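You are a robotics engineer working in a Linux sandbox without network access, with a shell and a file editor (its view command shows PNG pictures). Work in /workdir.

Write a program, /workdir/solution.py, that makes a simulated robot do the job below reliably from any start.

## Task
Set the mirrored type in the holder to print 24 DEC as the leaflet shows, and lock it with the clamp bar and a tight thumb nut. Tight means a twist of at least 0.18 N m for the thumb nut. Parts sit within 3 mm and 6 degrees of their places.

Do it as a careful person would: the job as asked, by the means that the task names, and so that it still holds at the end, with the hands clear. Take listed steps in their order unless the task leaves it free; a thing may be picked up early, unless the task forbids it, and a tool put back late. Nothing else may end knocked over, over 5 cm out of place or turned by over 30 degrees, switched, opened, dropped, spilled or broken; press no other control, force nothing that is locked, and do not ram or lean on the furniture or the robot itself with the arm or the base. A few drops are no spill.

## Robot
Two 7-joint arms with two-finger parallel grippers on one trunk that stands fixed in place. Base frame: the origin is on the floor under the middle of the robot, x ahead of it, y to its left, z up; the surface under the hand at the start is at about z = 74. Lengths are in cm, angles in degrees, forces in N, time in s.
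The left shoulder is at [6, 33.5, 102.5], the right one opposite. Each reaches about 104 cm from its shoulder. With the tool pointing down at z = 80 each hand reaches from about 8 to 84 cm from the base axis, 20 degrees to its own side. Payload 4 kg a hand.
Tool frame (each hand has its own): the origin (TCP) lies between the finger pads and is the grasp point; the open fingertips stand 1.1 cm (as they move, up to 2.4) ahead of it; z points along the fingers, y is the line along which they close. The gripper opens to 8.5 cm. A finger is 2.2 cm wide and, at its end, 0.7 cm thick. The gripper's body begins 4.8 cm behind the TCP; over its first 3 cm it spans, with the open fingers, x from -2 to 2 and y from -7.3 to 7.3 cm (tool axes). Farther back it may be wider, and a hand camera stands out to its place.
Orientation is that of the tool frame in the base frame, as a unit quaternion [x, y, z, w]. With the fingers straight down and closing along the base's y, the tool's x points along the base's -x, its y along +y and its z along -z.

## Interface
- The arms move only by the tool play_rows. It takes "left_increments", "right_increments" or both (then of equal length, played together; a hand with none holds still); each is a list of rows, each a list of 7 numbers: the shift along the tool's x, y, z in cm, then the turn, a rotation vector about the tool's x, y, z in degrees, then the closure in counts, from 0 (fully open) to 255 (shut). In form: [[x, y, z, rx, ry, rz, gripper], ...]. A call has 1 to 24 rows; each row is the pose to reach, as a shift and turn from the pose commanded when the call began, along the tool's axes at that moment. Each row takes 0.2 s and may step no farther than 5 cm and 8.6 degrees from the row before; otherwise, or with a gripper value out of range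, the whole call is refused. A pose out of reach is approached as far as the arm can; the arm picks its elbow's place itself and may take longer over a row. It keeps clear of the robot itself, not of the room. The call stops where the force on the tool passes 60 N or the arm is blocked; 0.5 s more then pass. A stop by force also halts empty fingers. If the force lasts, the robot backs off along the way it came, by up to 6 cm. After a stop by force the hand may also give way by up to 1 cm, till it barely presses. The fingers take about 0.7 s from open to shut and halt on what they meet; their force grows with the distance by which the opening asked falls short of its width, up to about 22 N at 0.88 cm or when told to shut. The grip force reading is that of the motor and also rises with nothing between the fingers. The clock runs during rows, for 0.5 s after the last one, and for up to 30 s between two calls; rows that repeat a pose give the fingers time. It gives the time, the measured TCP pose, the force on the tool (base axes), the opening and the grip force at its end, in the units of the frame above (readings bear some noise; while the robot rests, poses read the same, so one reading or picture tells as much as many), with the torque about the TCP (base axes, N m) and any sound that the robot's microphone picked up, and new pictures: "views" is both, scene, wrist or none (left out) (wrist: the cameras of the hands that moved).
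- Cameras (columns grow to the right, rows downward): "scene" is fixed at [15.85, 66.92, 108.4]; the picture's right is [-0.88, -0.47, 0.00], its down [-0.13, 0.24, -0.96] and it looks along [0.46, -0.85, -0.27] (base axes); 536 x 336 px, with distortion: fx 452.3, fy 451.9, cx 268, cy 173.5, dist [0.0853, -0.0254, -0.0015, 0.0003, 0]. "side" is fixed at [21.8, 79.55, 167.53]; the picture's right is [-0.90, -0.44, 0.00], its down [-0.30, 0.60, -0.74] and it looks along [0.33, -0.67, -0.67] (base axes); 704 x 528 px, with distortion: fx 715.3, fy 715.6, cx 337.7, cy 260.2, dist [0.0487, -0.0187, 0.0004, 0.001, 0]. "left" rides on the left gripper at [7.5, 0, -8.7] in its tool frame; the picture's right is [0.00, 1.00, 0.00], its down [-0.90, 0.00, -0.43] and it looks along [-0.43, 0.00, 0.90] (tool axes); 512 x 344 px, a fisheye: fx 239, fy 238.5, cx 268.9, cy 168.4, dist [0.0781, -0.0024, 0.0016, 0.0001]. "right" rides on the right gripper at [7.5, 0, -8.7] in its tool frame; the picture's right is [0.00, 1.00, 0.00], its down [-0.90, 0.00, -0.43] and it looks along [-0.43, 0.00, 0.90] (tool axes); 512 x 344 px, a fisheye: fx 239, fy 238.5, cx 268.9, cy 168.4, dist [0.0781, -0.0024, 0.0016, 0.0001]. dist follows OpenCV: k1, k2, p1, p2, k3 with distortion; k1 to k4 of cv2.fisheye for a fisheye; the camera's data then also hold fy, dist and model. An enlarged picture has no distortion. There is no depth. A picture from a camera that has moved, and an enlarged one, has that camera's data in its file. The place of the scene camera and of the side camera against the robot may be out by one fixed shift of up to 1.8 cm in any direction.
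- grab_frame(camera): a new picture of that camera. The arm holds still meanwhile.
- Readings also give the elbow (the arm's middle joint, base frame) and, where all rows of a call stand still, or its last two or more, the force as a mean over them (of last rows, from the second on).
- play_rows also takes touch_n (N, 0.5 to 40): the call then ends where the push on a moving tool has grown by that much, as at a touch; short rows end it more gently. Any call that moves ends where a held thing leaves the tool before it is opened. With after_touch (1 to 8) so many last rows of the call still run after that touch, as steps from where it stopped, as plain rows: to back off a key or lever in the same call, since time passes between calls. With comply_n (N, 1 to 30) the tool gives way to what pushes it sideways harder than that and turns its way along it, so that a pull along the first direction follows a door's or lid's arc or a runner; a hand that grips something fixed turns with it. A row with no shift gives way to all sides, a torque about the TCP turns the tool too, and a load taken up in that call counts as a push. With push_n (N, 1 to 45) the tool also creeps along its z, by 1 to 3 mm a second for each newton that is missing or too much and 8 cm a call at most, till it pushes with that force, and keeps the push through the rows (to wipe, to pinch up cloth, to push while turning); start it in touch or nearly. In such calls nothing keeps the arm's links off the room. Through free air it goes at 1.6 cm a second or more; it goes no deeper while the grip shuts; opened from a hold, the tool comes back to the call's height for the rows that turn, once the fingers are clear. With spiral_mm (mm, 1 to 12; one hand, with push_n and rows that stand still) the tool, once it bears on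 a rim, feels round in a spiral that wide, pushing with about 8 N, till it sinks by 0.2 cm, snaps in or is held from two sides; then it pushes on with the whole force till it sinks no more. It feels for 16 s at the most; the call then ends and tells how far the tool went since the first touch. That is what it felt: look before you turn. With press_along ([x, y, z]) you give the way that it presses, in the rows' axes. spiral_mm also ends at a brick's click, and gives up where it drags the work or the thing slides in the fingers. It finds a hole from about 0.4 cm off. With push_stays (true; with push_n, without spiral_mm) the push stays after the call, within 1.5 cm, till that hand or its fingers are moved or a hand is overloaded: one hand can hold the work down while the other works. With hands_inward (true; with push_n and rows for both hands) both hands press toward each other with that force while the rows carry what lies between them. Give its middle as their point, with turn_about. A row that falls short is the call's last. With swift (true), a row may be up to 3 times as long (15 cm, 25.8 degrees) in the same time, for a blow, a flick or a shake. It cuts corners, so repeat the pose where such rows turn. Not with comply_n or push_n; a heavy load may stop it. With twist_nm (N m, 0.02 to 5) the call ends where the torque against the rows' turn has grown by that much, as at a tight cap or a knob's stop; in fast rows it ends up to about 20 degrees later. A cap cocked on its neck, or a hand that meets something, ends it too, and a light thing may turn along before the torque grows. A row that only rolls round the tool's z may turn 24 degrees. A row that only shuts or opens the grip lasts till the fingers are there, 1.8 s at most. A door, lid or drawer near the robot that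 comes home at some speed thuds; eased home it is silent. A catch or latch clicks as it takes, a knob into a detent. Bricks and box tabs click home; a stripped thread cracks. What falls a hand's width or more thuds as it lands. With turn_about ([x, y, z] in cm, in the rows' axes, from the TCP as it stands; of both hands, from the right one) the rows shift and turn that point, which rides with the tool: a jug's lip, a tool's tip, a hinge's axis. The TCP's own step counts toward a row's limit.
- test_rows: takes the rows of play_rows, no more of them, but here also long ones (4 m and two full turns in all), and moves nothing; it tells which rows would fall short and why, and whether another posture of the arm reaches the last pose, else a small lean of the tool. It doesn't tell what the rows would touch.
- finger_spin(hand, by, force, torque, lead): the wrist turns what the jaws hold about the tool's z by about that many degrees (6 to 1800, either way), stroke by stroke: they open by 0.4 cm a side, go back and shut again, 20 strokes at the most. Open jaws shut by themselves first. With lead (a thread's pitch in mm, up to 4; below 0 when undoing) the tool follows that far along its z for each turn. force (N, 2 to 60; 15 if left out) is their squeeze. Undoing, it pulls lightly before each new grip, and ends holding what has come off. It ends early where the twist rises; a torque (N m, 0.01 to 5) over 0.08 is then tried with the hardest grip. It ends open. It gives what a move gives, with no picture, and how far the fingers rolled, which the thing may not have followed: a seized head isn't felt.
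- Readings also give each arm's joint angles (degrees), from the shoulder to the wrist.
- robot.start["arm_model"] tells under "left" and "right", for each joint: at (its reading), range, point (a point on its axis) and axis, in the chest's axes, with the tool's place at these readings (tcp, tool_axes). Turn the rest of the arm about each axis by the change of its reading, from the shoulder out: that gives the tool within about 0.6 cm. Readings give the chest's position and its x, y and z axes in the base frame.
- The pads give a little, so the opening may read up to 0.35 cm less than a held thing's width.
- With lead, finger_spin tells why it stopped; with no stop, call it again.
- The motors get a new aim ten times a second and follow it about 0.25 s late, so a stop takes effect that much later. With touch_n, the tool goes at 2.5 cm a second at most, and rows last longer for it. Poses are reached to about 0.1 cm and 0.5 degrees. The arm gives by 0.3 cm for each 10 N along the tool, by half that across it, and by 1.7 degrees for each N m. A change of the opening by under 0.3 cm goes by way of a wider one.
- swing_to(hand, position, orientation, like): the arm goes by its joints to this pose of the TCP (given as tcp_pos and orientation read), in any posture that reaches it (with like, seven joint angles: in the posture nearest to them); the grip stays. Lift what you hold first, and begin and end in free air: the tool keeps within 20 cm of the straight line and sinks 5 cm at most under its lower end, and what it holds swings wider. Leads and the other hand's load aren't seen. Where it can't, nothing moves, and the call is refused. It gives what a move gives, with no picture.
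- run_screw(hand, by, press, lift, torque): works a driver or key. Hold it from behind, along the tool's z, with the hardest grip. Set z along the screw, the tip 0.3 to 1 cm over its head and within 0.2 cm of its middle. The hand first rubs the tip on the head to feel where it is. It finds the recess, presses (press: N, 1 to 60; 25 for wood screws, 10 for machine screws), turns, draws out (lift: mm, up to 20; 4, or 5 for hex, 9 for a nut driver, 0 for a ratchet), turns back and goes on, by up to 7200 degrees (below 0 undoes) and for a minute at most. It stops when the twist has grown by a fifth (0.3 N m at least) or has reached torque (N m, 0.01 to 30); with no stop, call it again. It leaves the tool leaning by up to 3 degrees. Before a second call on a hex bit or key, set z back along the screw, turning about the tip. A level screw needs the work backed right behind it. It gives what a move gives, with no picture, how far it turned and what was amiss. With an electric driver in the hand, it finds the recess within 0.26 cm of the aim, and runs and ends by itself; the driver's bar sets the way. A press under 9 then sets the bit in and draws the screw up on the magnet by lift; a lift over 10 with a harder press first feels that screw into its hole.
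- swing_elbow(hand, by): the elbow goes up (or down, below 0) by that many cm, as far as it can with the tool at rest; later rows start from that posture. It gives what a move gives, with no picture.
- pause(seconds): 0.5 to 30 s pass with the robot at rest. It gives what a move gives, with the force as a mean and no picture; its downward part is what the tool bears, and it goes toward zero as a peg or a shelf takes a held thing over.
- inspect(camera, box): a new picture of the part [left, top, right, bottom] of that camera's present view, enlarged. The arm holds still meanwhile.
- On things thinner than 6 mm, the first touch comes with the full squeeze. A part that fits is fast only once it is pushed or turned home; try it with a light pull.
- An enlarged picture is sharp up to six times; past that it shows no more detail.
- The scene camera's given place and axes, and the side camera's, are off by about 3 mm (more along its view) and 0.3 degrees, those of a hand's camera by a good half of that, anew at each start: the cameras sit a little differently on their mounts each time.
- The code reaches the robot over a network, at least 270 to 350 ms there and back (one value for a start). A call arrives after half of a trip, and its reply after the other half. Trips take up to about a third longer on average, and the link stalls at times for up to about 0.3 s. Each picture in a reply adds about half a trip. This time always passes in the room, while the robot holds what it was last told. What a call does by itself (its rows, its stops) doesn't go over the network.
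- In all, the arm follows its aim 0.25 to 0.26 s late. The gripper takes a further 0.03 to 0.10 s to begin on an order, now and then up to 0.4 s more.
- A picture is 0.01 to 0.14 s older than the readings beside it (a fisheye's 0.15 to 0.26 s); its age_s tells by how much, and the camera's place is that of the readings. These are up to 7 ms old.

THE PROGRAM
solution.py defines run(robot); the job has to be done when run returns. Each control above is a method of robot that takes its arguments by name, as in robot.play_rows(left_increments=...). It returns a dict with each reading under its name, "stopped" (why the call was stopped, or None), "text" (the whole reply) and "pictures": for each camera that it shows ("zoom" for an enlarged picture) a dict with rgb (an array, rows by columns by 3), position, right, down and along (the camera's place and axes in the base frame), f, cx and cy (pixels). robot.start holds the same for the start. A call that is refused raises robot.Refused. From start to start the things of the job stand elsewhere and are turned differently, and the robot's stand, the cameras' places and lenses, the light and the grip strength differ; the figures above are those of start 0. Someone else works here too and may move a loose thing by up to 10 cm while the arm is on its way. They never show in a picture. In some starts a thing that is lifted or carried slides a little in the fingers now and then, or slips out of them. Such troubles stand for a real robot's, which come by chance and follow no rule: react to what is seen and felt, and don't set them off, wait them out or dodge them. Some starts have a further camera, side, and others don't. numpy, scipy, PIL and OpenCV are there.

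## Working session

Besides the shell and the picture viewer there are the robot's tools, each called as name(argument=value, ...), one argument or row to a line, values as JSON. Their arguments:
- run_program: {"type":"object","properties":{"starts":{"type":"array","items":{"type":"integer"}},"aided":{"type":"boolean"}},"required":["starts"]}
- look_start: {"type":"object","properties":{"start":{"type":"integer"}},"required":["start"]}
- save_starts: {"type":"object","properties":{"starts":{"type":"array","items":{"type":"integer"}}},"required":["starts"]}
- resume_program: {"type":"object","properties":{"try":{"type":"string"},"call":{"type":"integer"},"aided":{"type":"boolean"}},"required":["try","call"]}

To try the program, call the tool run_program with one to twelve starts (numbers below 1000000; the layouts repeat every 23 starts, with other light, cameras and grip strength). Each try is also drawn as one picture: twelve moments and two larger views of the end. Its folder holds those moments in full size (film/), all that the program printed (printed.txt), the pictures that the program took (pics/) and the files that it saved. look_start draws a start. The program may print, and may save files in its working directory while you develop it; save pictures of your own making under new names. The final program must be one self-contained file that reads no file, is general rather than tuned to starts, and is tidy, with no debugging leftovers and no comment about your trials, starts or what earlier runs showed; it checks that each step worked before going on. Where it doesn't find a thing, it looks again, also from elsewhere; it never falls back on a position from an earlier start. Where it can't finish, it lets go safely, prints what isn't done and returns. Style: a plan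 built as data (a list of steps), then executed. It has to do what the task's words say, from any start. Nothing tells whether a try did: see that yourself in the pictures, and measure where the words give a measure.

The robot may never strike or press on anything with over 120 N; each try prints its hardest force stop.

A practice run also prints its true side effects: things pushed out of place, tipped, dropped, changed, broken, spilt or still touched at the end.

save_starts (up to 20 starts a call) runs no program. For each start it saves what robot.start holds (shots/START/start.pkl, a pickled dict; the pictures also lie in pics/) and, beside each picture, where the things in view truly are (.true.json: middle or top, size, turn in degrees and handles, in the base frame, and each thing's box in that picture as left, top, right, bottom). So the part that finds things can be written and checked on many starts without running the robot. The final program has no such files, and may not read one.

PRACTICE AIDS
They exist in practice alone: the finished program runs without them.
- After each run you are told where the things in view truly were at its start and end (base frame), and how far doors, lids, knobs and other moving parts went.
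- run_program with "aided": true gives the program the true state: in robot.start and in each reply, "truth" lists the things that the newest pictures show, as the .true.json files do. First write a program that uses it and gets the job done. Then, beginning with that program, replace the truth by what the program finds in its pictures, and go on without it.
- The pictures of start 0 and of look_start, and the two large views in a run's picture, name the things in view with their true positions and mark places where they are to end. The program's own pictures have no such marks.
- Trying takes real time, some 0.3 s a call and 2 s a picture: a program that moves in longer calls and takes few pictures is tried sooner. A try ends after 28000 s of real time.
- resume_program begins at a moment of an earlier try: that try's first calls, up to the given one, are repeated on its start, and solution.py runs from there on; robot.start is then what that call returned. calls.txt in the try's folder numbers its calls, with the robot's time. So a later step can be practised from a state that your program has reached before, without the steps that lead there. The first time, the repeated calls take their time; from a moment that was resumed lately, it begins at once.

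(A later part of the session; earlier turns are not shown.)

View /workdir/tmp/a.png

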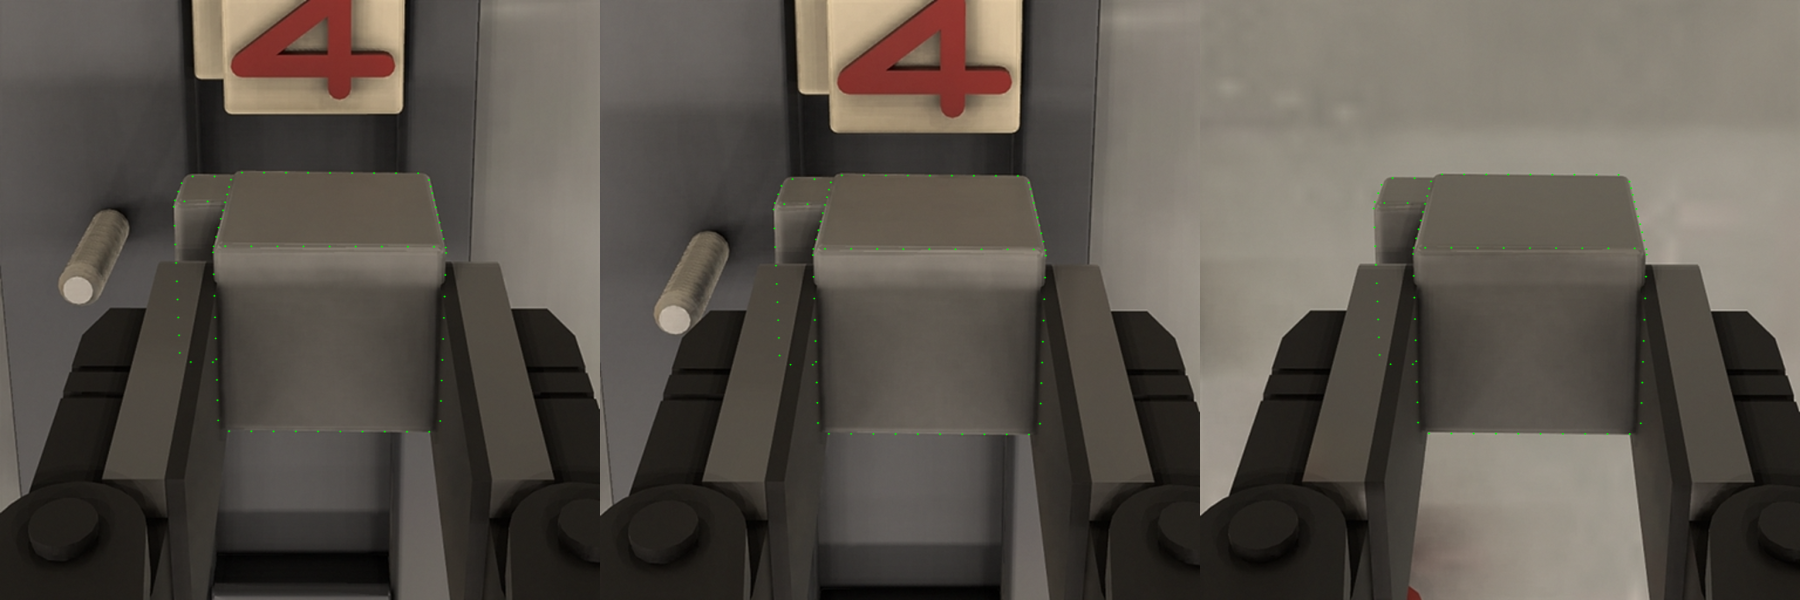

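```bash
cd /workdir; ls; wc -l src/*.py dev/*.py; cat dev/build.sh; cat dev/hook.py; cat dev/run1.py
```

```text
dev
mont.py
pics
runs
shots
solution.py
src
start0
tmp
    80 src/1_geometry.py
   131 src/2_shapes.py
    75 src/3_parts.py
   266 src/4_vision.py
   157 src/5_arm.py
   154 src/6_scene.py
   156 src/7_looks.py
   121 src/8_grips.py
   374 src/9_job.py
    40 dev/base0.py
    27 dev/geo.py
    52 dev/geo1.py
    19 dev/hook.py
    28 dev/lib.py
     0 dev/lib_patch.py
     9 dev/run1.py
    10 dev/run2.py
     6 dev/run_survey.py
    11 dev/sheet.py
    16 dev/t.py
     7 dev/t1.py
    15 dev/t10.py
    20 dev/t11.py
    13 dev/t12.py
    17 dev/t13.py
    16 dev/t2.py
    11 dev/t3.py
     9 dev/t4.py
     9 dev/t5.py
    11 dev/t6.py
    19 dev/t7.py
    11 dev/t8.py
    10 dev/t9.py
    19 dev/util.py
  1919 total
#!/bin/bash
cd /workdir; cat src/[1-9]*.py dev/hook.py $1 > solution.py; python -c "import ast;ast.parse(open('solution.py').read())"


# ---- development hooks
import pickle as _pk, time as _time
_n = [0]
_picture = Arm.picture
def _saving(self, target, radius):
    real = self.robot
    class Tap:
        def inspect(s, **k):
            s.r = real.inspect(**k); return s.r
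    self.robot = tap = Tap()
    try: view = _picture(self, target, radius)
    finally: self.robot = real
    p = dict(tap.r['pictures']['zoom']); _n[0] += 1
    p.update(camera=view.camera, side=self.side, pose=self.pose, width=self.width, white=self.white, fix=self.camera_fix, target=target, radius=radius, free=np.packbits(view.free), rgb=cv2.imencode('.png', p['rgb'])[1])
    _pk.dump(p, open('v%03d.pkl' % _n[0], 'wb')); view.number = _n[0]
    return view
Arm.picture = _saving
import builtins, traceback
def print(*a):
    s=' '.join(str(x) for x in a); open('log.txt','a').write(s+'\n')
    if not s.startswith('   '): builtins.print(s)
np.set_printoptions(suppress=True,linewidth=200)
_run=run
def run(robot):
    _run(robot)
    print('cpu',round(_time.process_time()))
```

```bash
cd /workdir; cat src/9_job.py
```

```text
# ---------------------------------------------------------------- handling

ROW = ("2", "4", "spacer", "D", "E", "C")  # mirrored type reads from the right end of the holder
END_WALL, BAR_TOP, THREAD_TOP = 6.715, SHELF + 1.12, STUD_TOP - 0.53
BAR_DROP = 1.72  # how high the type keeps the fingers, and so the bar, over the bar's place
TWIST = 0.25  # N m, with a margin over the 0.18 that counts as tight
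PLACES = {**{name: shift(END_WALL - 1.1 - 2.2 * slot, ROW_Y, FLOOR) for slot, name in enumerate(ROW)},
          "bar": shift(0, 0, SHELF), "nut": shift(0, 0, BAR_TOP)}
REACHES = (0.4, 0.3, 0.2, 0.12, 0.08, 0.06)
SLIDES = [shift(x, 0, z) @ turn(tilt * Y) for x, z, tilt in product((0, -0.6, 0.6), (0, 0.6), (0, -15, 15))]
Load = namedtuple("Load", "name pose width")


class Handler(Lookout):
    """Measures parts, picks them up and sets them down."""

    def __init__(self, robot):
        super().__init__(robot)
        self.robot = robot
        self.planner = Planner(self.arms, self.scene)
        self.load = None

    def track(self, name, guesses, views, stiffness=np.zeros((6, 6))):
        """The best fit of a part to the views, starting from each of the guesses. All views have to bear it out."""
        shape, things = SHAPES[name], []
        for view in views:
            self.scene.screen(view, name, guesses[0])
        for guess in guesses:
            pose = fit(shape, guess, views, REACHES, stiffness)
            ratings = [rating for rating in (rate(shape, pose, view, 0.05) for view in views) if rating[1] > 0.25]
            things.append(Thing(name, pose, *min(ratings, default=(0, 0))))
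        return max(things, key=lambda thing: thing.quality)

    def measure(self, name, hover):
        """Fix a part's pose from two sides, ending at the hover pose. Tells whether it is still about where it was."""
        thing, arm = self.scene.get(name), self.arm
        middle, radius = middle_of(thing), SHAPES[name].radius + 1.5
        way = Z if angle(carry(hover, CAMERA[:3, 3]) - middle, Z) > 18 else -hover[:3, 2]
        views = [self.look(middle, 15 + radius, radius, way, yaw_and_lean(hover)[0])]
        self.travel(arm, hover)
        views.append(arm.picture(middle, radius))
        turns = (0,) if name in HANDLES else (0, 90, 180, 270)
        for rises in ((0,), (-1.4, -0.7, 0.7, 1.4, 2.1)):
            found = self.track(name, [shift(rise * Z) @ thing.pose @ turn(degrees * Z) for rise in rises for degrees in turns], views)
            if found.quality > 0.5:
                break
        print("   measure", name, views[0].number, middle_of(found).round(2), "moved", (middle_of(found) - middle).round(2), rotvec_of(inv(thing.pose) @ found.pose).round(), "q", round(found.quality, 2), round(found.share, 2))  # DEV
        self.scene.forget(name)
        if found.quality < 0.5 or name in GLYPHS and not bears_glyph(name, found.pose, views):
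            self.find(name, middle)
            return False
        self.scene.put(name, found.pose)
        return True

    def grasp_of(self, name, move):
        return self.scene.get(name).pose @ move.symmetry @ move.grip.tool

    def approach(self, name, places):
        """Bring a hand over the part, look at it afresh, and give the move to make from there."""
        for _ in range(6):
            self.find(name)
            move = self.planner.move_for(name, places, self.arm.side)
            arm = self.use(move.side)
            hover = arm.lifted(self.grasp_of(name, move) @ shift(0, 0, -3))
            if self.measure(name, hover):
                move = self.planner.move_for(name, places, arm.side)
                miss = inv(hover) @ arm.lifted(self.grasp_of(name, move) @ shift(0, 0, -3))
                if move.side == arm.side and norm(miss[:3, 3]) < 3 and norm(rotvec_of(miss)) < 35:
                    return move
        raise Mishap(f"{name} could not be measured")

    def reach(self, name, grasp, opening):
        """From just above, bring the open fingers round a part."""
        arm, over = self.arm, grasp @ shift(0, 0, -3)
        arm.open_to(opening)
        if arm.move(over, 0.8, touch_n=8) or arm.settle(over, 0.08) or arm.move(grasp, 0.3, touch_n=6):
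            raise Mishap(f"the fingers met something on their way to {name}")

    def pick(self, name, move):
        arm, grasp = self.arm, self.grasp_of(name, move)
        print("   pick", name, move.side, "final" if move.final else "stage", "tool", move.grip.tool[:3, 3].round(2), "lean", round(angle(move.grip.tool[:3, 2], -Z)), "cost", move.grip.cost, "open", move.opening, "yaw", round(yaw_and_lean(grasp)[0]), np.round(arm.posture(grasp)[:3]))  # DEV
        self.reach(name, grasp, move.opening)
        arm.shut()
        print("   shut", arm.width, "arm error", (arm.pose - grasp)[:3, 3].round(2), arm.force)  # DEV
        if not -0.45 < arm.width - move.grip.width < 0.3:
            raise Mishap(f"the fingers did not close on {name}")
        core, planned = HANDLES.get(name, BLOCK_HANDLE).core, inv(move.grip.tool)
        miss = carry(inv(arm.pose) @ self.scene.get(name).pose, core) - carry(planned, core)
        self.load = Load(name, shift(miss * [1, 0, 1]) @ planned, move.grip.width)
        self.scene.forget(name)
        stopped = self.rise()
        self.check_hold()
        if stopped and arm.force[2] < -10:
            self.release(0.6)
            raise Mishap(f"{name} is stuck where it lies")

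    def fetch(self, name, places):
        """Get the part into a hand, by way of free spots if need be, with a grip that suits one of the places. Gives it."""
        for _ in range(5):
            move = self.approach(name, places)
            self.pick(name, move)
            if move.final:
                return move.goal
            self.set_down(move.goal)
        raise Mishap(f"no grip on {name} suits its place")

    def check_hold(self):
        if self.arm.width < 0.5:
            raise Mishap(f"{self.load.name} slipped out of the fingers")

    def outline(self):
        """The corners of what the hand holds, in the tool frame."""
        return carry(self.load.pose, BULKS[self.load.name].hull) if self.load else ()

    def rise(self):
        return self.arm.move(self.arm.lifted(self.arm.aim, self.outline()), 0.5, touch_n=20)

    def regard(self):
        """See how the part sits in the fingers now, and tell whether it showed. It can slide in the plane of the pads."""
        self.check_hold()
        arm, (name, held, width) = self.arm, self.load
        shape = SHAPES[name]
        view = arm.picture(carry(arm.pose @ held, shape.middle), shape.radius + 1.2)
        axes = np.kron(np.eye(2), arm.pose[:3, :3])
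        firm, loose = (axes @ np.diag([give, 30, give, 300, 20 * give, 300]) @ axes.T for give in (3, 0.1))
        found = self.track(name, [arm.pose @ held], [view], firm)
        slid = self.track(name, [arm.pose @ slide @ held for slide in SLIDES[:1 if found.quality > 0.65 else None]], [view], loose)
        print("   firm/loose", round(found.quality, 2), round(slid.quality, 2))  # DEV
        if slid.quality > found.quality + 0.08:
            found = slid
        print("   in hand", view.number, (carry(inv(arm.pose) @ found.pose, shape.middle) - carry(held, shape.middle)).round(2), rotvec_of(inv(arm.pose) @ found.pose @ inv(held)).round(1), "q", round(found.quality, 2), round(found.share, 2), "w", arm.width)  # DEV
        if found.quality > 0.4:
            self.load = Load(name, inv(arm.pose) @ found.pose, width)
        return found.quality > 0.4

    def bring(self, goal):
        """Carry the part to just over a goal."""
        self.travel(self.arm, self.arm.lifted(goal @ inv(self.load.pose), self.outline()), self.outline())

    def feed(self, goal, step, force):
        """Move the part toward a pose till something holds it up. Gives what is left of the way, in that pose's axes."""
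        for _ in range(5):
            before = self.arm.pose
            stopped = self.arm.move(goal @ inv(self.load.pose), step, touch_n=force)
            self.check_hold()
            left = (inv(goal) @ self.arm.pose @ self.load.pose)[:3, 3]
            print("   feed", (inv(self.holder) @ goal)[:3, 3].round(2), "left", left.round(2), "F", (self.arm.force @ self.holder[:3, :3]).round(1), stopped and stopped[:30])  # DEV
            if not stopped or norm((self.arm.pose - before)[:3, 3]) < 0.07:
                break
        return left

    def release(self, spare):
        name, held, width = self.load
        self.scene.put(name, self.arm.pose @ held)
        self.withdraw(width + spare)

    def withdraw(self, opening):
        self.load = None
        self.arm.open_to(opening)
        self.rise()
        self.arm.open_to(8.5)

    def set_down(self, goal):
        self.bring(goal)
        self.regard()
        if self.feed(shift(0, 0, 0.6) @ goal, 0.5, 4)[2] < 0.3:
            self.feed(shift(0, 0, -0.6) @ goal, 0.15, 3)
        self.release(1.2)

    def let_go(self):
        """Set down on a free spot what the hand holds, and lift the open hand clear."""
        arm = self.arm
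        if not self.load or arm.width < 0.5:
            return self.withdraw(min(arm.width + (arm.closure == SHUT), 8.5))
        self.rise()
        self.regard()
        name, held, width = self.load
        goal = self.planner.stage_for(arm, name, Grip(0, inv(held), width), UPRIGHT + LYING[:3])
        if goal is not None:
            return self.set_down(goal)
        arm.move(shift(0, 0, TABLE - arm.aim[2, 3]) @ arm.aim, 0.3, touch_n=3)
        self.release(1.2)


class Setter(Handler):
    """The steps of the job."""

    @property
    def holder(self):
        return self.scene.get("holder").pose

    def place_of(self, name):
        return self.holder @ PLACES[name]

    def review(self, names):
        """Look from two sides at those of the parts that should be in their places, and note which of them are."""
        names = [name for name in names if self.scene.get(name)
                 and norm((self.scene.get(name).pose - self.place_of(name))[:2, 3]) < 0.8]
        if not names:
            return
        corners = np.vstack([carry(self.place_of(name), BULKS[name].hull) for name in names])
        middle = corners.mean(0)
        radius = norm(corners - middle, axis=1).max() + 1.2
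        along = yaw_and_lean(self.holder @ DOWN)[0]
        yaw = along + 180 * round((yaw_and_lean(self.arm.aim)[0] - along) / 180)
        views = [self.look(middle, 15 + 1.3 * radius, radius, heading(yaw + 180, lean), yaw) for lean in (37, 0)]
        for name in names:
            pose, hull = self.scene.get(name).pose, BULKS[name].hull
            turns = HANDLES.get(name, BLOCK_HANDLE).symmetries
            place = min((self.place_of(name) @ turn(degrees * Z) for degrees in turns), key=lambda place: norm(place - pose))
            found = self.track(name, [place, pose], views, np.diag([0, 0, 1, 30, 30, 30]))
            miss = abs(carry(inv(place) @ found.pose, hull) - hull).max()
            print("   seat", name, views[0].number, (inv(place) @ found.pose)[:3, 3].round(2), rotvec_of(inv(place) @ found.pose).round(1), "miss", round(miss, 2), "q", round(found.quality, 2), round(found.share, 2))  # DEV
            if found.quality < 0.4 or name in GLYPHS and not bears_glyph(name, found.pose, views):
                self.scene.forget(name)
            elif miss < (0.55 if name in self.scene.seated else 0.33):
                self.scene.seat(name, place)
            else:
                self.scene.put(name, found.pose)

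    def confirm(self, *names):
        self.review(names)
        for name in names:
            if name not in self.scene.seated:
                raise Mishap(f"{name} is not in its place")

    def hover(self, goal, within):
        """Put the part at a pose in free air, after a look at how it sits in the fingers."""
        name, width = self.load.name, self.load.width
        if not self.regard() or not self.planner.can_leave(self.arm, name, goal @ inv(self.load.pose), width, -0.12):
            raise Mishap(f"{name} has shifted in the fingers")
        if norm(self.feed(goal, 0.3, 4)) > 0.4 or self.arm.settle(goal @ inv(self.load.pose), within):
            raise Mishap(f"{name} met something on its way down")

    def insert(self, goal, height, depth):
        """From this height lower the part to a goal, and on by up to this depth. If it catches, lift it and try again."""
        for _ in range(3):
            self.hover(goal @ shift(0, 0, height), 0.06)
            if self.feed(goal @ shift(0, 0, -depth), 0.12, 5)[2] < depth + 0.25:
                return
            self.feed(goal @ shift(0, 0, height), 0.3, 10)
        raise Mishap(f"{self.load.name} did not go into its place")

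    def set_type(self, name):
        """Lower a block into the channel a little short of its place, then slide it up to its neighbour."""
        place = self.place_of(name)
        self.fetch(name, [place])
        self.bring(place @ shift(-0.35, 0, 0))
        self.hover(place @ shift(-0.35, 0, 3.4), 0.1)
        if name == ROW[-1]:
            self.hover(place @ shift(-0.35, 0, 1.3), 0.15)
        self.insert(place @ shift(-0.12 if name == ROW[-1] else -0.35, 0, 0), 1.3, 0.3)
        here = shift(self.arm.pose[:3, 3] + 0.04 * Z) @ spin(self.arm.aim) @ self.load.pose
        self.feed(here @ shift(0.2 - (inv(place) @ here)[0, 3], 0, 0), 0.1, 3)
        self.release(0.5)
        self.confirm(name)

    def set_bar(self, name):
        """Thread the bar onto the stud as far as the fingers clear the type, and let it slide down onto its pins."""
        self.confirm(*ROW)
        entry = self.place_of(name) @ shift(0, 0, BAR_DROP)
        self.fetch(name, [entry])
        self.bring(entry)
        self.insert(entry, 0.85, 0.4)
        self.release(0.6)
        self.confirm(name)

    def is_on_stud(self, name):
        miss = inv(self.place_of(name)) @ self.scene.get(name).pose
        return norm(miss[:2, 3]) < 0.35 and angle(miss[:3, 2], Z) < 12

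    def set_nut(self, name):
        """Put the nut on the stud, take a new, upright grip on it and spin it down till it is tight."""
        for arm in self.arms.values():
            arm.headroom = STUD_TOP + 3.0
        self.find(name)
        entries = [self.holder @ shift(0, 0, THREAD_TOP) @ turn(degrees * Z) for degrees in HANDLES[name].symmetries]
        if not self.is_on_stud(name):
            entry = self.fetch(name, entries)
            self.bring(entry)
            self.insert(entry, 0.9, 0.3)
            self.release(1.0)
        side, grasp = self.planner.spinning_grasp(entries[0], self.arm.side)
        arm = self.use(side)
        if not self.measure(name, arm.lifted(grasp @ shift(0, 0, -3))) or not self.is_on_stud(name):
            raise Mishap("the nut is not on the stud")
        height = np.clip((inv(self.holder) @ self.scene.get(name).pose)[2, 3], BAR_TOP, THREAD_TOP)
        self.reach(name, shift(0, 0, height - THREAD_TOP) @ grasp, 4.4)
        tight = self.tighten()
        self.withdraw(4.4)
        self.scene.put(name, self.place_of(name))
        if not tight:
            raise Mishap("the nut did not get tight")
        self.confirm(name)

    def tighten(self):
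        """Spin the nut till two tries running meet the full twist. Tells whether they did."""
        arm, firm = self.arm, 0
        for _ in range(7):
            reply = self.robot.finger_spin(hand=arm.side, by=900, torque=TWIST, lead=1.0)
            arm.read(reply)
            arm.aim = arm.pose
            print("   spin", reply["fingers rolled"], reply["strokes"], reply["stopped"], (inv(self.holder) @ arm.pose)[:3, 3].round(2))  # DEV
            firm = firm + 1 if "to the torque asked" in (reply["stopped"] or "") else 0
            if firm > 1 and reply["fingers rolled"] < 45:
                return True
        return False

    def take_bearings(self, side):
        """Find the leaflet and the holder, measure the holder with this arm's camera, and look over its side."""
        self.use(side)
        self.look((50, 0.45 * self.arm.shoulder[1], TABLE), 30, 19)
        if not self.scene.get("leaflet"):
            self.find_leaflet()
        if not self.scene.get("holder"):
            self.find_holder()
        self.measure_holder()
        self.survey()

    def recover(self, name):
        """After a mishap: free the hand, and see afresh how things lie round the part and in the holder."""
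        self.let_go()
        if name in PLACES:
            spot = middle_of(self.scene.get(name)) if self.scene.get(name) else self.arm.pose[:3, 3]
            self.scene.clear(spot, 8)
            self.notice(self.look_at((*spot[:2], TABLE + 1), 30, 19))
            for names in (["bar"], ROW):
                if "bar" not in self.scene.seated:
                    self.review(names)
            self.find(name, spot)

    def stand_clear(self, side):
        self.park(self.arms[side])


# ---------------------------------------------------------------- the plan

Step = namedtuple("Step", "label action subject")
PLAN = [
    *(Step(f"look over the {side} side", Setter.take_bearings, side) for side in ("left", "right")),
    *(Step(f"set the {name} in the holder", Setter.set_type, name) for name in ROW),
    Step("lay on the clamp bar", Setter.set_bar, "bar"),
    Step("tighten the thumb nut", Setter.set_nut, "nut"),
    *(Step(f"take the {side} hand clear", Setter.stand_clear, side) for side in ("left", "right")),
]
MOST_MISHAPS = 14


def run(robot):
    setter, done, failed = Setter(robot), set(), None

    def remaining():
        return [step for step in PLAN if not (step.subject in setter.scene.seated or step in done and step.subject not in PLACES)]

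    try:
        for _ in range(MOST_MISHAPS):
            try:
                if failed:
                    setter.recover(failed.subject)
                while remaining():
                    failed = step = remaining()[0]
                    step.action(setter, step.subject)
                    done.add(step)
                print("Done: the type is set and locked.")
                return
            except Mishap as mishap:
                print(f"Trying again: {mishap}.")
    except (Trouble, robot.Refused) as trouble:
        print(f"Stopping: {trouble}.")
    try:
        setter.let_go()
    except (Trouble, robot.Refused) as trouble:
        print(f"While letting go: {trouble}.")
    print("Not done: " + "; ".join(step.label for step in remaining()) + ".")
```

```bash
cd /workdir; cat src/1_geometry.py src/2_shapes.py src/3_parts.py
```

```text
"""Set the date type 24 DEC in its holder and lock it with the clamp bar and the thumb nut.

Lengths are in cm and angles in degrees. A pose is a 4 x 4 matrix in the base frame.
"""
from collections import namedtuple
from functools import lru_cache
from itertools import product

import cv2
import numpy as np
from numpy.linalg import inv, norm
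from scipy.spatial.transform import Rotation

X, Y, Z = np.eye(3)
TABLE = 74.0


class Trouble(Exception):
    """The job can't go on."""


class Mishap(Trouble):
    """A step went wrong in a way that another try may mend."""


# ---------------------------------------------------------------- geometry

def shift(*offset):
    pose = np.eye(4)
    pose[:3, 3] = np.ravel(offset)
    return pose


def turn(rotvec):
    pose = np.eye(4)
    pose[:3, :3] = cv2.Rodrigues(np.radians(np.asarray(rotvec, float)))[0]
    return pose


def rotvec_of(pose):
    return Rotation.from_matrix(pose[:3, :3]).as_rotvec(degrees=True)


def carry(pose, points):
    return np.asarray(points) @ pose[:3, :3].T + pose[:3, 3]


def unit(v):
    return v / np.maximum(norm(v, axis=-1, keepdims=True), 1e-9)


def angle(a, b):
    return np.degrees(np.arccos(np.clip(unit(a) @ unit(b), -1, 1)))


def swing(a, b):
    """The rotation vector of the shortest turn that takes direction a to b."""
    return unit(np.cross(a, b)) * angle(a, b)


def heading(degrees, lean=90.0):
    """The direction that leans this far from the vertical toward a compass heading."""
    a, b = np.radians([degrees, lean])
    return np.array([np.cos(a) * np.sin(b), np.sin(a) * np.sin(b), np.cos(b)])


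def spin(pose):
    """A pose's turn alone."""
    return shift(-pose[:3, 3]) @ pose


def grid(*axes):
    return np.stack(np.meshgrid(*axes, indexing="ij"), -1).reshape(-1, len(axes))


def span(half, step):
    n = int(round(half / step))
    return np.arange(-n, n + 1) * step


# ---------------------------------------------------------------- shapes

PAINTS = ("beige", "red", "brass", "grey", "dark", "navy", "paper", "any")
Prism = namedtuple("Prism", "outline low high paint bevel", defaults=("any", 0.0))


def oblong(x0, x1, y0, y1):
    return np.array([[x0, y0], [x1, y0], [x1, y1], [x0, y1]], float)


def polygon(x, y, radius, corners=12):
    a = (np.arange(corners) + 0.5) * 2 * np.pi / corners
    return np.c_[x + radius * np.cos(a), y + radius * np.sin(a)]


def stroke(a, b, radius):
    a, b = np.array(a), np.array(b)
    arc = np.arctan2(*(b - a)[::-1]) + np.radians([-90, -45, 0, 45, 90])
    cap = radius * np.c_[np.cos(arc), np.sin(arc)]
    return np.vstack([b + cap, a - cap])


class Solid:
    """A union of convex prisms."""

    def __init__(self, prisms):
        self.prisms = prisms
        self.corners = [np.array([[*p, z] for z in (q.low, q.high) for p in q.outline]) for q in prisms]
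        self.planes = np.zeros((len(prisms), max(len(q.outline) for q in prisms) + 2, 4))
        for planes, q in zip(self.planes, prisms):
            along = unit(np.roll(q.outline, -1, 0) - q.outline)
            out = np.c_[along[:, 1], -along[:, 0], 0 * along[:, 0]]
            planes[:] = 0, 0, 1, -q.high
            planes[-1] = 0, 0, -1, q.low
            planes[:len(out)] = np.c_[out, -(out[:, :2] * q.outline).sum(1)]
        self.hull = np.vstack(self.corners)
        self.middle = (self.hull.min(0) + self.hull.max(0)) / 2
        self.radius = norm(self.hull - self.middle, axis=1).max()

    def _heights(self, points):
        flat = self.planes.reshape(-1, 4)
        return (points @ flat[:, :3].T + flat[:, 3]).reshape(len(points), *self.planes.shape[:2])

    def gaps(self, points):
        """How far each point lies outside each prism."""
        return self._heights(points).max(2)

    def hides(self, points, eye):
        start = self._heights(points)
        rate = self._heights(eye[None]) - start
        crossing = -start / np.where(abs(rate) < 1e-9, 1e-9, rate)
        enter = np.where(rate < 0, crossing, 0).max(2)
        leave = np.where(rate >= 0, crossing, 1).min(2)
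        return (enter < leave).any(1)

    def rims(self, pitch):
        """Points along all edges, with the normals of the two faces that meet there."""
        rows = []
        for index, (q, planes, corners) in enumerate(zip(self.prisms, self.planes, self.corners)):
            n = len(q.outline)
            for i in range(n):
                j, side = (i + 1) % n, planes[i, :3]
                for a, b, other in ((i, j, -Z), (n + i, n + j, Z), (j, n + j, planes[j, :3])):
                    count = int(norm(corners[b] - corners[a]) / pitch + (0.618 * (i + 1)) % 1)
                    for t in (np.arange(count) + 0.5) / max(count, 1):
                        rows.append([*(corners[a] + t * (corners[b] - corners[a])), *side, *other, index])
        rows = np.array(rows)
        return rows[:, :3], rows[:, 3:6], rows[:, 6:9], rows[:, 9].astype(int)


class Shape(Solid):
    """A solid with the edges and the painted spots by which it is told in a picture."""

    def __init__(self, prisms, pitch):
        super().__init__(prisms)
        paints = np.array([PAINTS.index(q.paint) for q in prisms])
        points, first, second, owner = self.rims(pitch)
        self.smooth = (first * second).sum(1) > 0.6
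        bare, real = [], np.zeros(len(points), bool)
        for face, other in ((first, second), (second, first)):
            over = self.gaps(points + 0.01 * (face + other))
            under = self.gaps(points + 0.01 * (other - face)).min(1)
            bare.append(self.gaps(points + 0.01 * (face - other * ~self.smooth[:, None])).min(1) > 0)
            other_paint = (over.min(1) < 0) & (paints[over.argmin(1)] != paints[owner])
            real |= bare[-1] & (other_paint | (over.min(1) > 0) & ((under > 0) | self.smooth))
        self.points, self.smooth = points[real], self.smooth[real]
        self.normals = np.stack([first, second], 1)[real]
        self.bare = np.stack(bare, 1)[real]
        self.bevel = np.array([q.bevel for q in prisms])[owner][real]
        self.red = (paints == PAINTS.index("red"))[owner][real]
        self.spots, self.spot_normals, self.spot_paints = self._spots(paints, pitch)

    def _spots(self, paints, pitch):
        rows, rng = [], np.random.default_rng(0)
        for q, planes, corners, paint in zip(self.prisms, self.planes, self.corners, paints):
            n = len(q.outline)
            faces = [(corners[[i, (i + 1) % n, n + (i + 1) % n, n + i]], planes[i, :3]) for i in range(n)]
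            for face, normal in faces + [(corners[:n], -Z), (corners[n:], Z)]:
                middle = face.mean(0)
                a, b = face - middle, np.roll(face, -1, 0) - middle
                areas = norm(np.cross(a, b), axis=1) / 2
                count = int(areas.sum() / pitch ** 2 * (1.0 if q.paint == "red" else 0.5) + 0.3)
                k = rng.choice(len(face), count, p=areas / areas.sum())
                t, r = rng.random((2, count, 1))
                spots = middle + 0.9 * np.sqrt(r) * (t * a[k] + (1 - t) * b[k]) + 0.01 * normal
                rows += [[*p, *normal, paint] for p in spots if q.paint != "any"]
        rows = np.array(rows).reshape(-1, 7)
        rows = rows[self.gaps(rows[:, :3]).min(1) > 0]
        return rows[:, :3], rows[:, 3:6], rows[:, 6].astype(int)

    def edges_from(self, eye):
        """The edge points that show from this eye, their outward directions, and which of them border red."""
        sight = unit(eye - self.points)
        facing = np.einsum("ijk,ik->ij", self.normals, sight)
        outline = facing.prod(1) < 0
        shown = ((facing > 0.02) & self.bare).any(1) & (outline | ~(self.smooth | self.red))
        normals, sight, facing = self.normals[shown], sight[shown], facing[shown]
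        corner = normals.sum(1)
        outward = unit(np.cross(np.cross(normals[:, 0], normals[:, 1]), sight))
        outward[(outward * corner).sum(1) < 0] *= -1
        bulge = np.where(outline[shown, None], outward, unit(corner))
        points = self.points[shown] + self.bevel[shown, None] * (bulge - corner)
        free = ~self.hides(self.points[shown] + 0.02 * ((facing > 0)[:, :, None] * normals).sum(1), eye)
        return points[free], outward[free], self.red[shown][free]

    def spots_from(self, eye):
        shown = (unit(eye - self.spots) * self.spot_normals).sum(1) > 0.2
        shown[shown] = ~self.hides(self.spots[shown], eye)
        return self.spots[shown], self.spot_paints[shown]


# The mirrored glyphs as lines, seen from above with the block's foot at the top.
GLYPHS = {
    "2": [[(0.6, 0.58), (0.36, 0.92), (-0.3, 0.92), (-0.6, 0.58), (-0.6, 0.2), (0.6, -0.72), (0.6, -0.92),
           (-0.6, -0.92)]],
    "4": [[(-0.37, -0.92), (-0.37, 0.92), (0.6, -0.35), (-0.65, -0.35)]],
    "5": [[(-0.58, 0.92), (0.48, 0.92), (0.53, 0.18), (-0.27, 0.18), (-0.6, -0.12), (-0.6, -0.6), (-0.27, -0.92),
           (0.33, -0.92), (0.6, -0.68)]],
    "6": [[(-0.48, 0.92), (0.12, 0.92), (0.6, 0.35), (0.6, -0.6), (0.27, -0.92), (-0.27, -0.92), (-0.6, -0.6),
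           (-0.6, -0.18), (-0.27, 0.12), (0.6, 0.12)]],
    "A": [[(-0.6, -0.92), (0, 0.92), (0.6, -0.92)], [(-0.4, -0.4), (0.4, -0.4)]],
    "C": [[(-0.6, 0.63), (-0.27, 0.92), (0.26, 0.92), (0.6, 0.5), (0.6, -0.5), (0.26, -0.92), (-0.27, -0.92),
           (-0.6, -0.63)]],
    "D": [[(0.6, 0.92), (-0.05, 0.92), (-0.6, 0.45), (-0.6, -0.45), (-0.05, -0.92), (0.6, -0.92), (0.6, 0.92)]],
    "E": [[(-0.6, 0.92), (0.6, 0.92), (0.6, -0.92), (-0.6, -0.92)], [(0.6, 0), (-0.36, 0)]],
    "N": [[(-0.6, 0.92), (-0.6, -0.92), (0.6, 0.92), (0.6, -0.92)]],
}
BODY = Prism(oblong(-1.1, 1.1, -1.2, 1.2), 0, 2.8, "beige", 0.1)
FOOT = Prism(oblong(-1.05, 1.05, 1.0, 1.8), 0, 0.92, "beige", 0.1)
SPACER = [BODY._replace(high=2.4, paint="grey"), FOOT._replace(paint="grey")]
BAR = [Prism(oblong(-6.58, 6.58, -1.89, 1.89), 0, 1.08, "brass")] + [Prism(polygon(x, 0, 0.36), 1, 1.1) for x in (-5, 0, 5)]
NUT = [Prism(polygon(0, 0, 1.4), 1.45, 2.7, "red", 0.03), Prism(polygon(0, 0, 0.69), 0, 1.45),
       Prism(polygon(0, 0, 0.35), 2.6, 2.72)]
MAT = [Prism(oblong(-9.5, 9.5, -7.5, 7.5), 0, 0.6, "navy")]
LEAFLET = [Prism(oblong(-21, 21, 0, 29.7), -0.3, 0, "paper")]

# The holder's frame lies on the table under the stud, with x along the row and y toward the back.
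FLOOR, SHELF, STUD_TOP, ROW_Y = 1.6, 2.55, 4.78, -3.25
HOLDER = [
    Prism(oblong(-7.96, 7.96, -5.62, -4.6), 0, SHELF, "dark"),
    Prism(oblong(-7.96, 7.96, -1.25, 1.77), 0, SHELF, "dark"),
    Prism(oblong(-7.96, -6.78, -4.6, -1.25), 0, SHELF, "dark"),
    Prism(oblong(6.78, 7.96, -4.6, -1.25), 0, SHELF, "dark"),
    Prism(oblong(-6.78, 6.78, -4.6, -1.25), 0, FLOOR, "dark"),
    Prism(oblong(-10.2, 10.2, -3.1, -0.72), 0, 0.26, "dark"),
    Prism(polygon(0, 0, 0.3), SHELF, STUD_TOP, "any", 0.1),
    Prism(polygon(-5, 0, 0.3), SHELF, 3.15, "any", 0.1),
    Prism(polygon(5, 0, 0.3), SHELF, 3.15, "any", 0.1),
]


def type_block(glyph):
    lines = [pair for line in GLYPHS[glyph] for pair in zip(line, line[1:])]
    return [BODY, FOOT] + [Prism(stroke(a, b, 0.15), 2.8, 3.0, "red") for a, b in lines]


def tip_ahead(width):
    """How far the fingertips stand ahead of the TCP at this opening."""
    return np.sqrt(32.66 - (width / 2 - 0.6) ** 2) - 3.29


class Bulk(Solid):
    """A solid with points on its edges, for telling how near it comes to another."""

    def __init__(self, prisms, pitch):
        super().__init__(prisms)
        self.skin = np.vstack([self.hull, self.rims(pitch)[0]])


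@lru_cache(None)
def hand_bulk(width):
    """The fingers, and the rest of the hand, in the tool frame."""
    inner, tip = width / 2, tip_ahead(width)

    def pair(half, near, far, low, high):
        return [Prism(oblong(-half, half, *sorted((s * near, s * far))), low, high) for s in (-1, 1)]

    fingers = pair(1.1, inner, inner + 0.7, tip - 3.8, tip) + pair(0.75, inner + 0.7, inner + 1.35, tip - 3.8, tip - 0.55)
    rest = pair(1.45, inner, inner + 3.1, tip - 6, tip - 3.8) + [
        Prism(oblong(-2, 2, -7.4, 7.4), -10.5, -3.6),
        Prism(polygon(0, 0, 4.6, 8), -31, -10.3),
        Prism(oblong(-5.4, -2.8, -1.9, 1.9), -15, -8.4),
        Prism(oblong(4, 10.2, -2.5, 2.5), -24, -8.3)]
    return Bulk(fingers, 0.4), Bulk(rest, 2.5)
```

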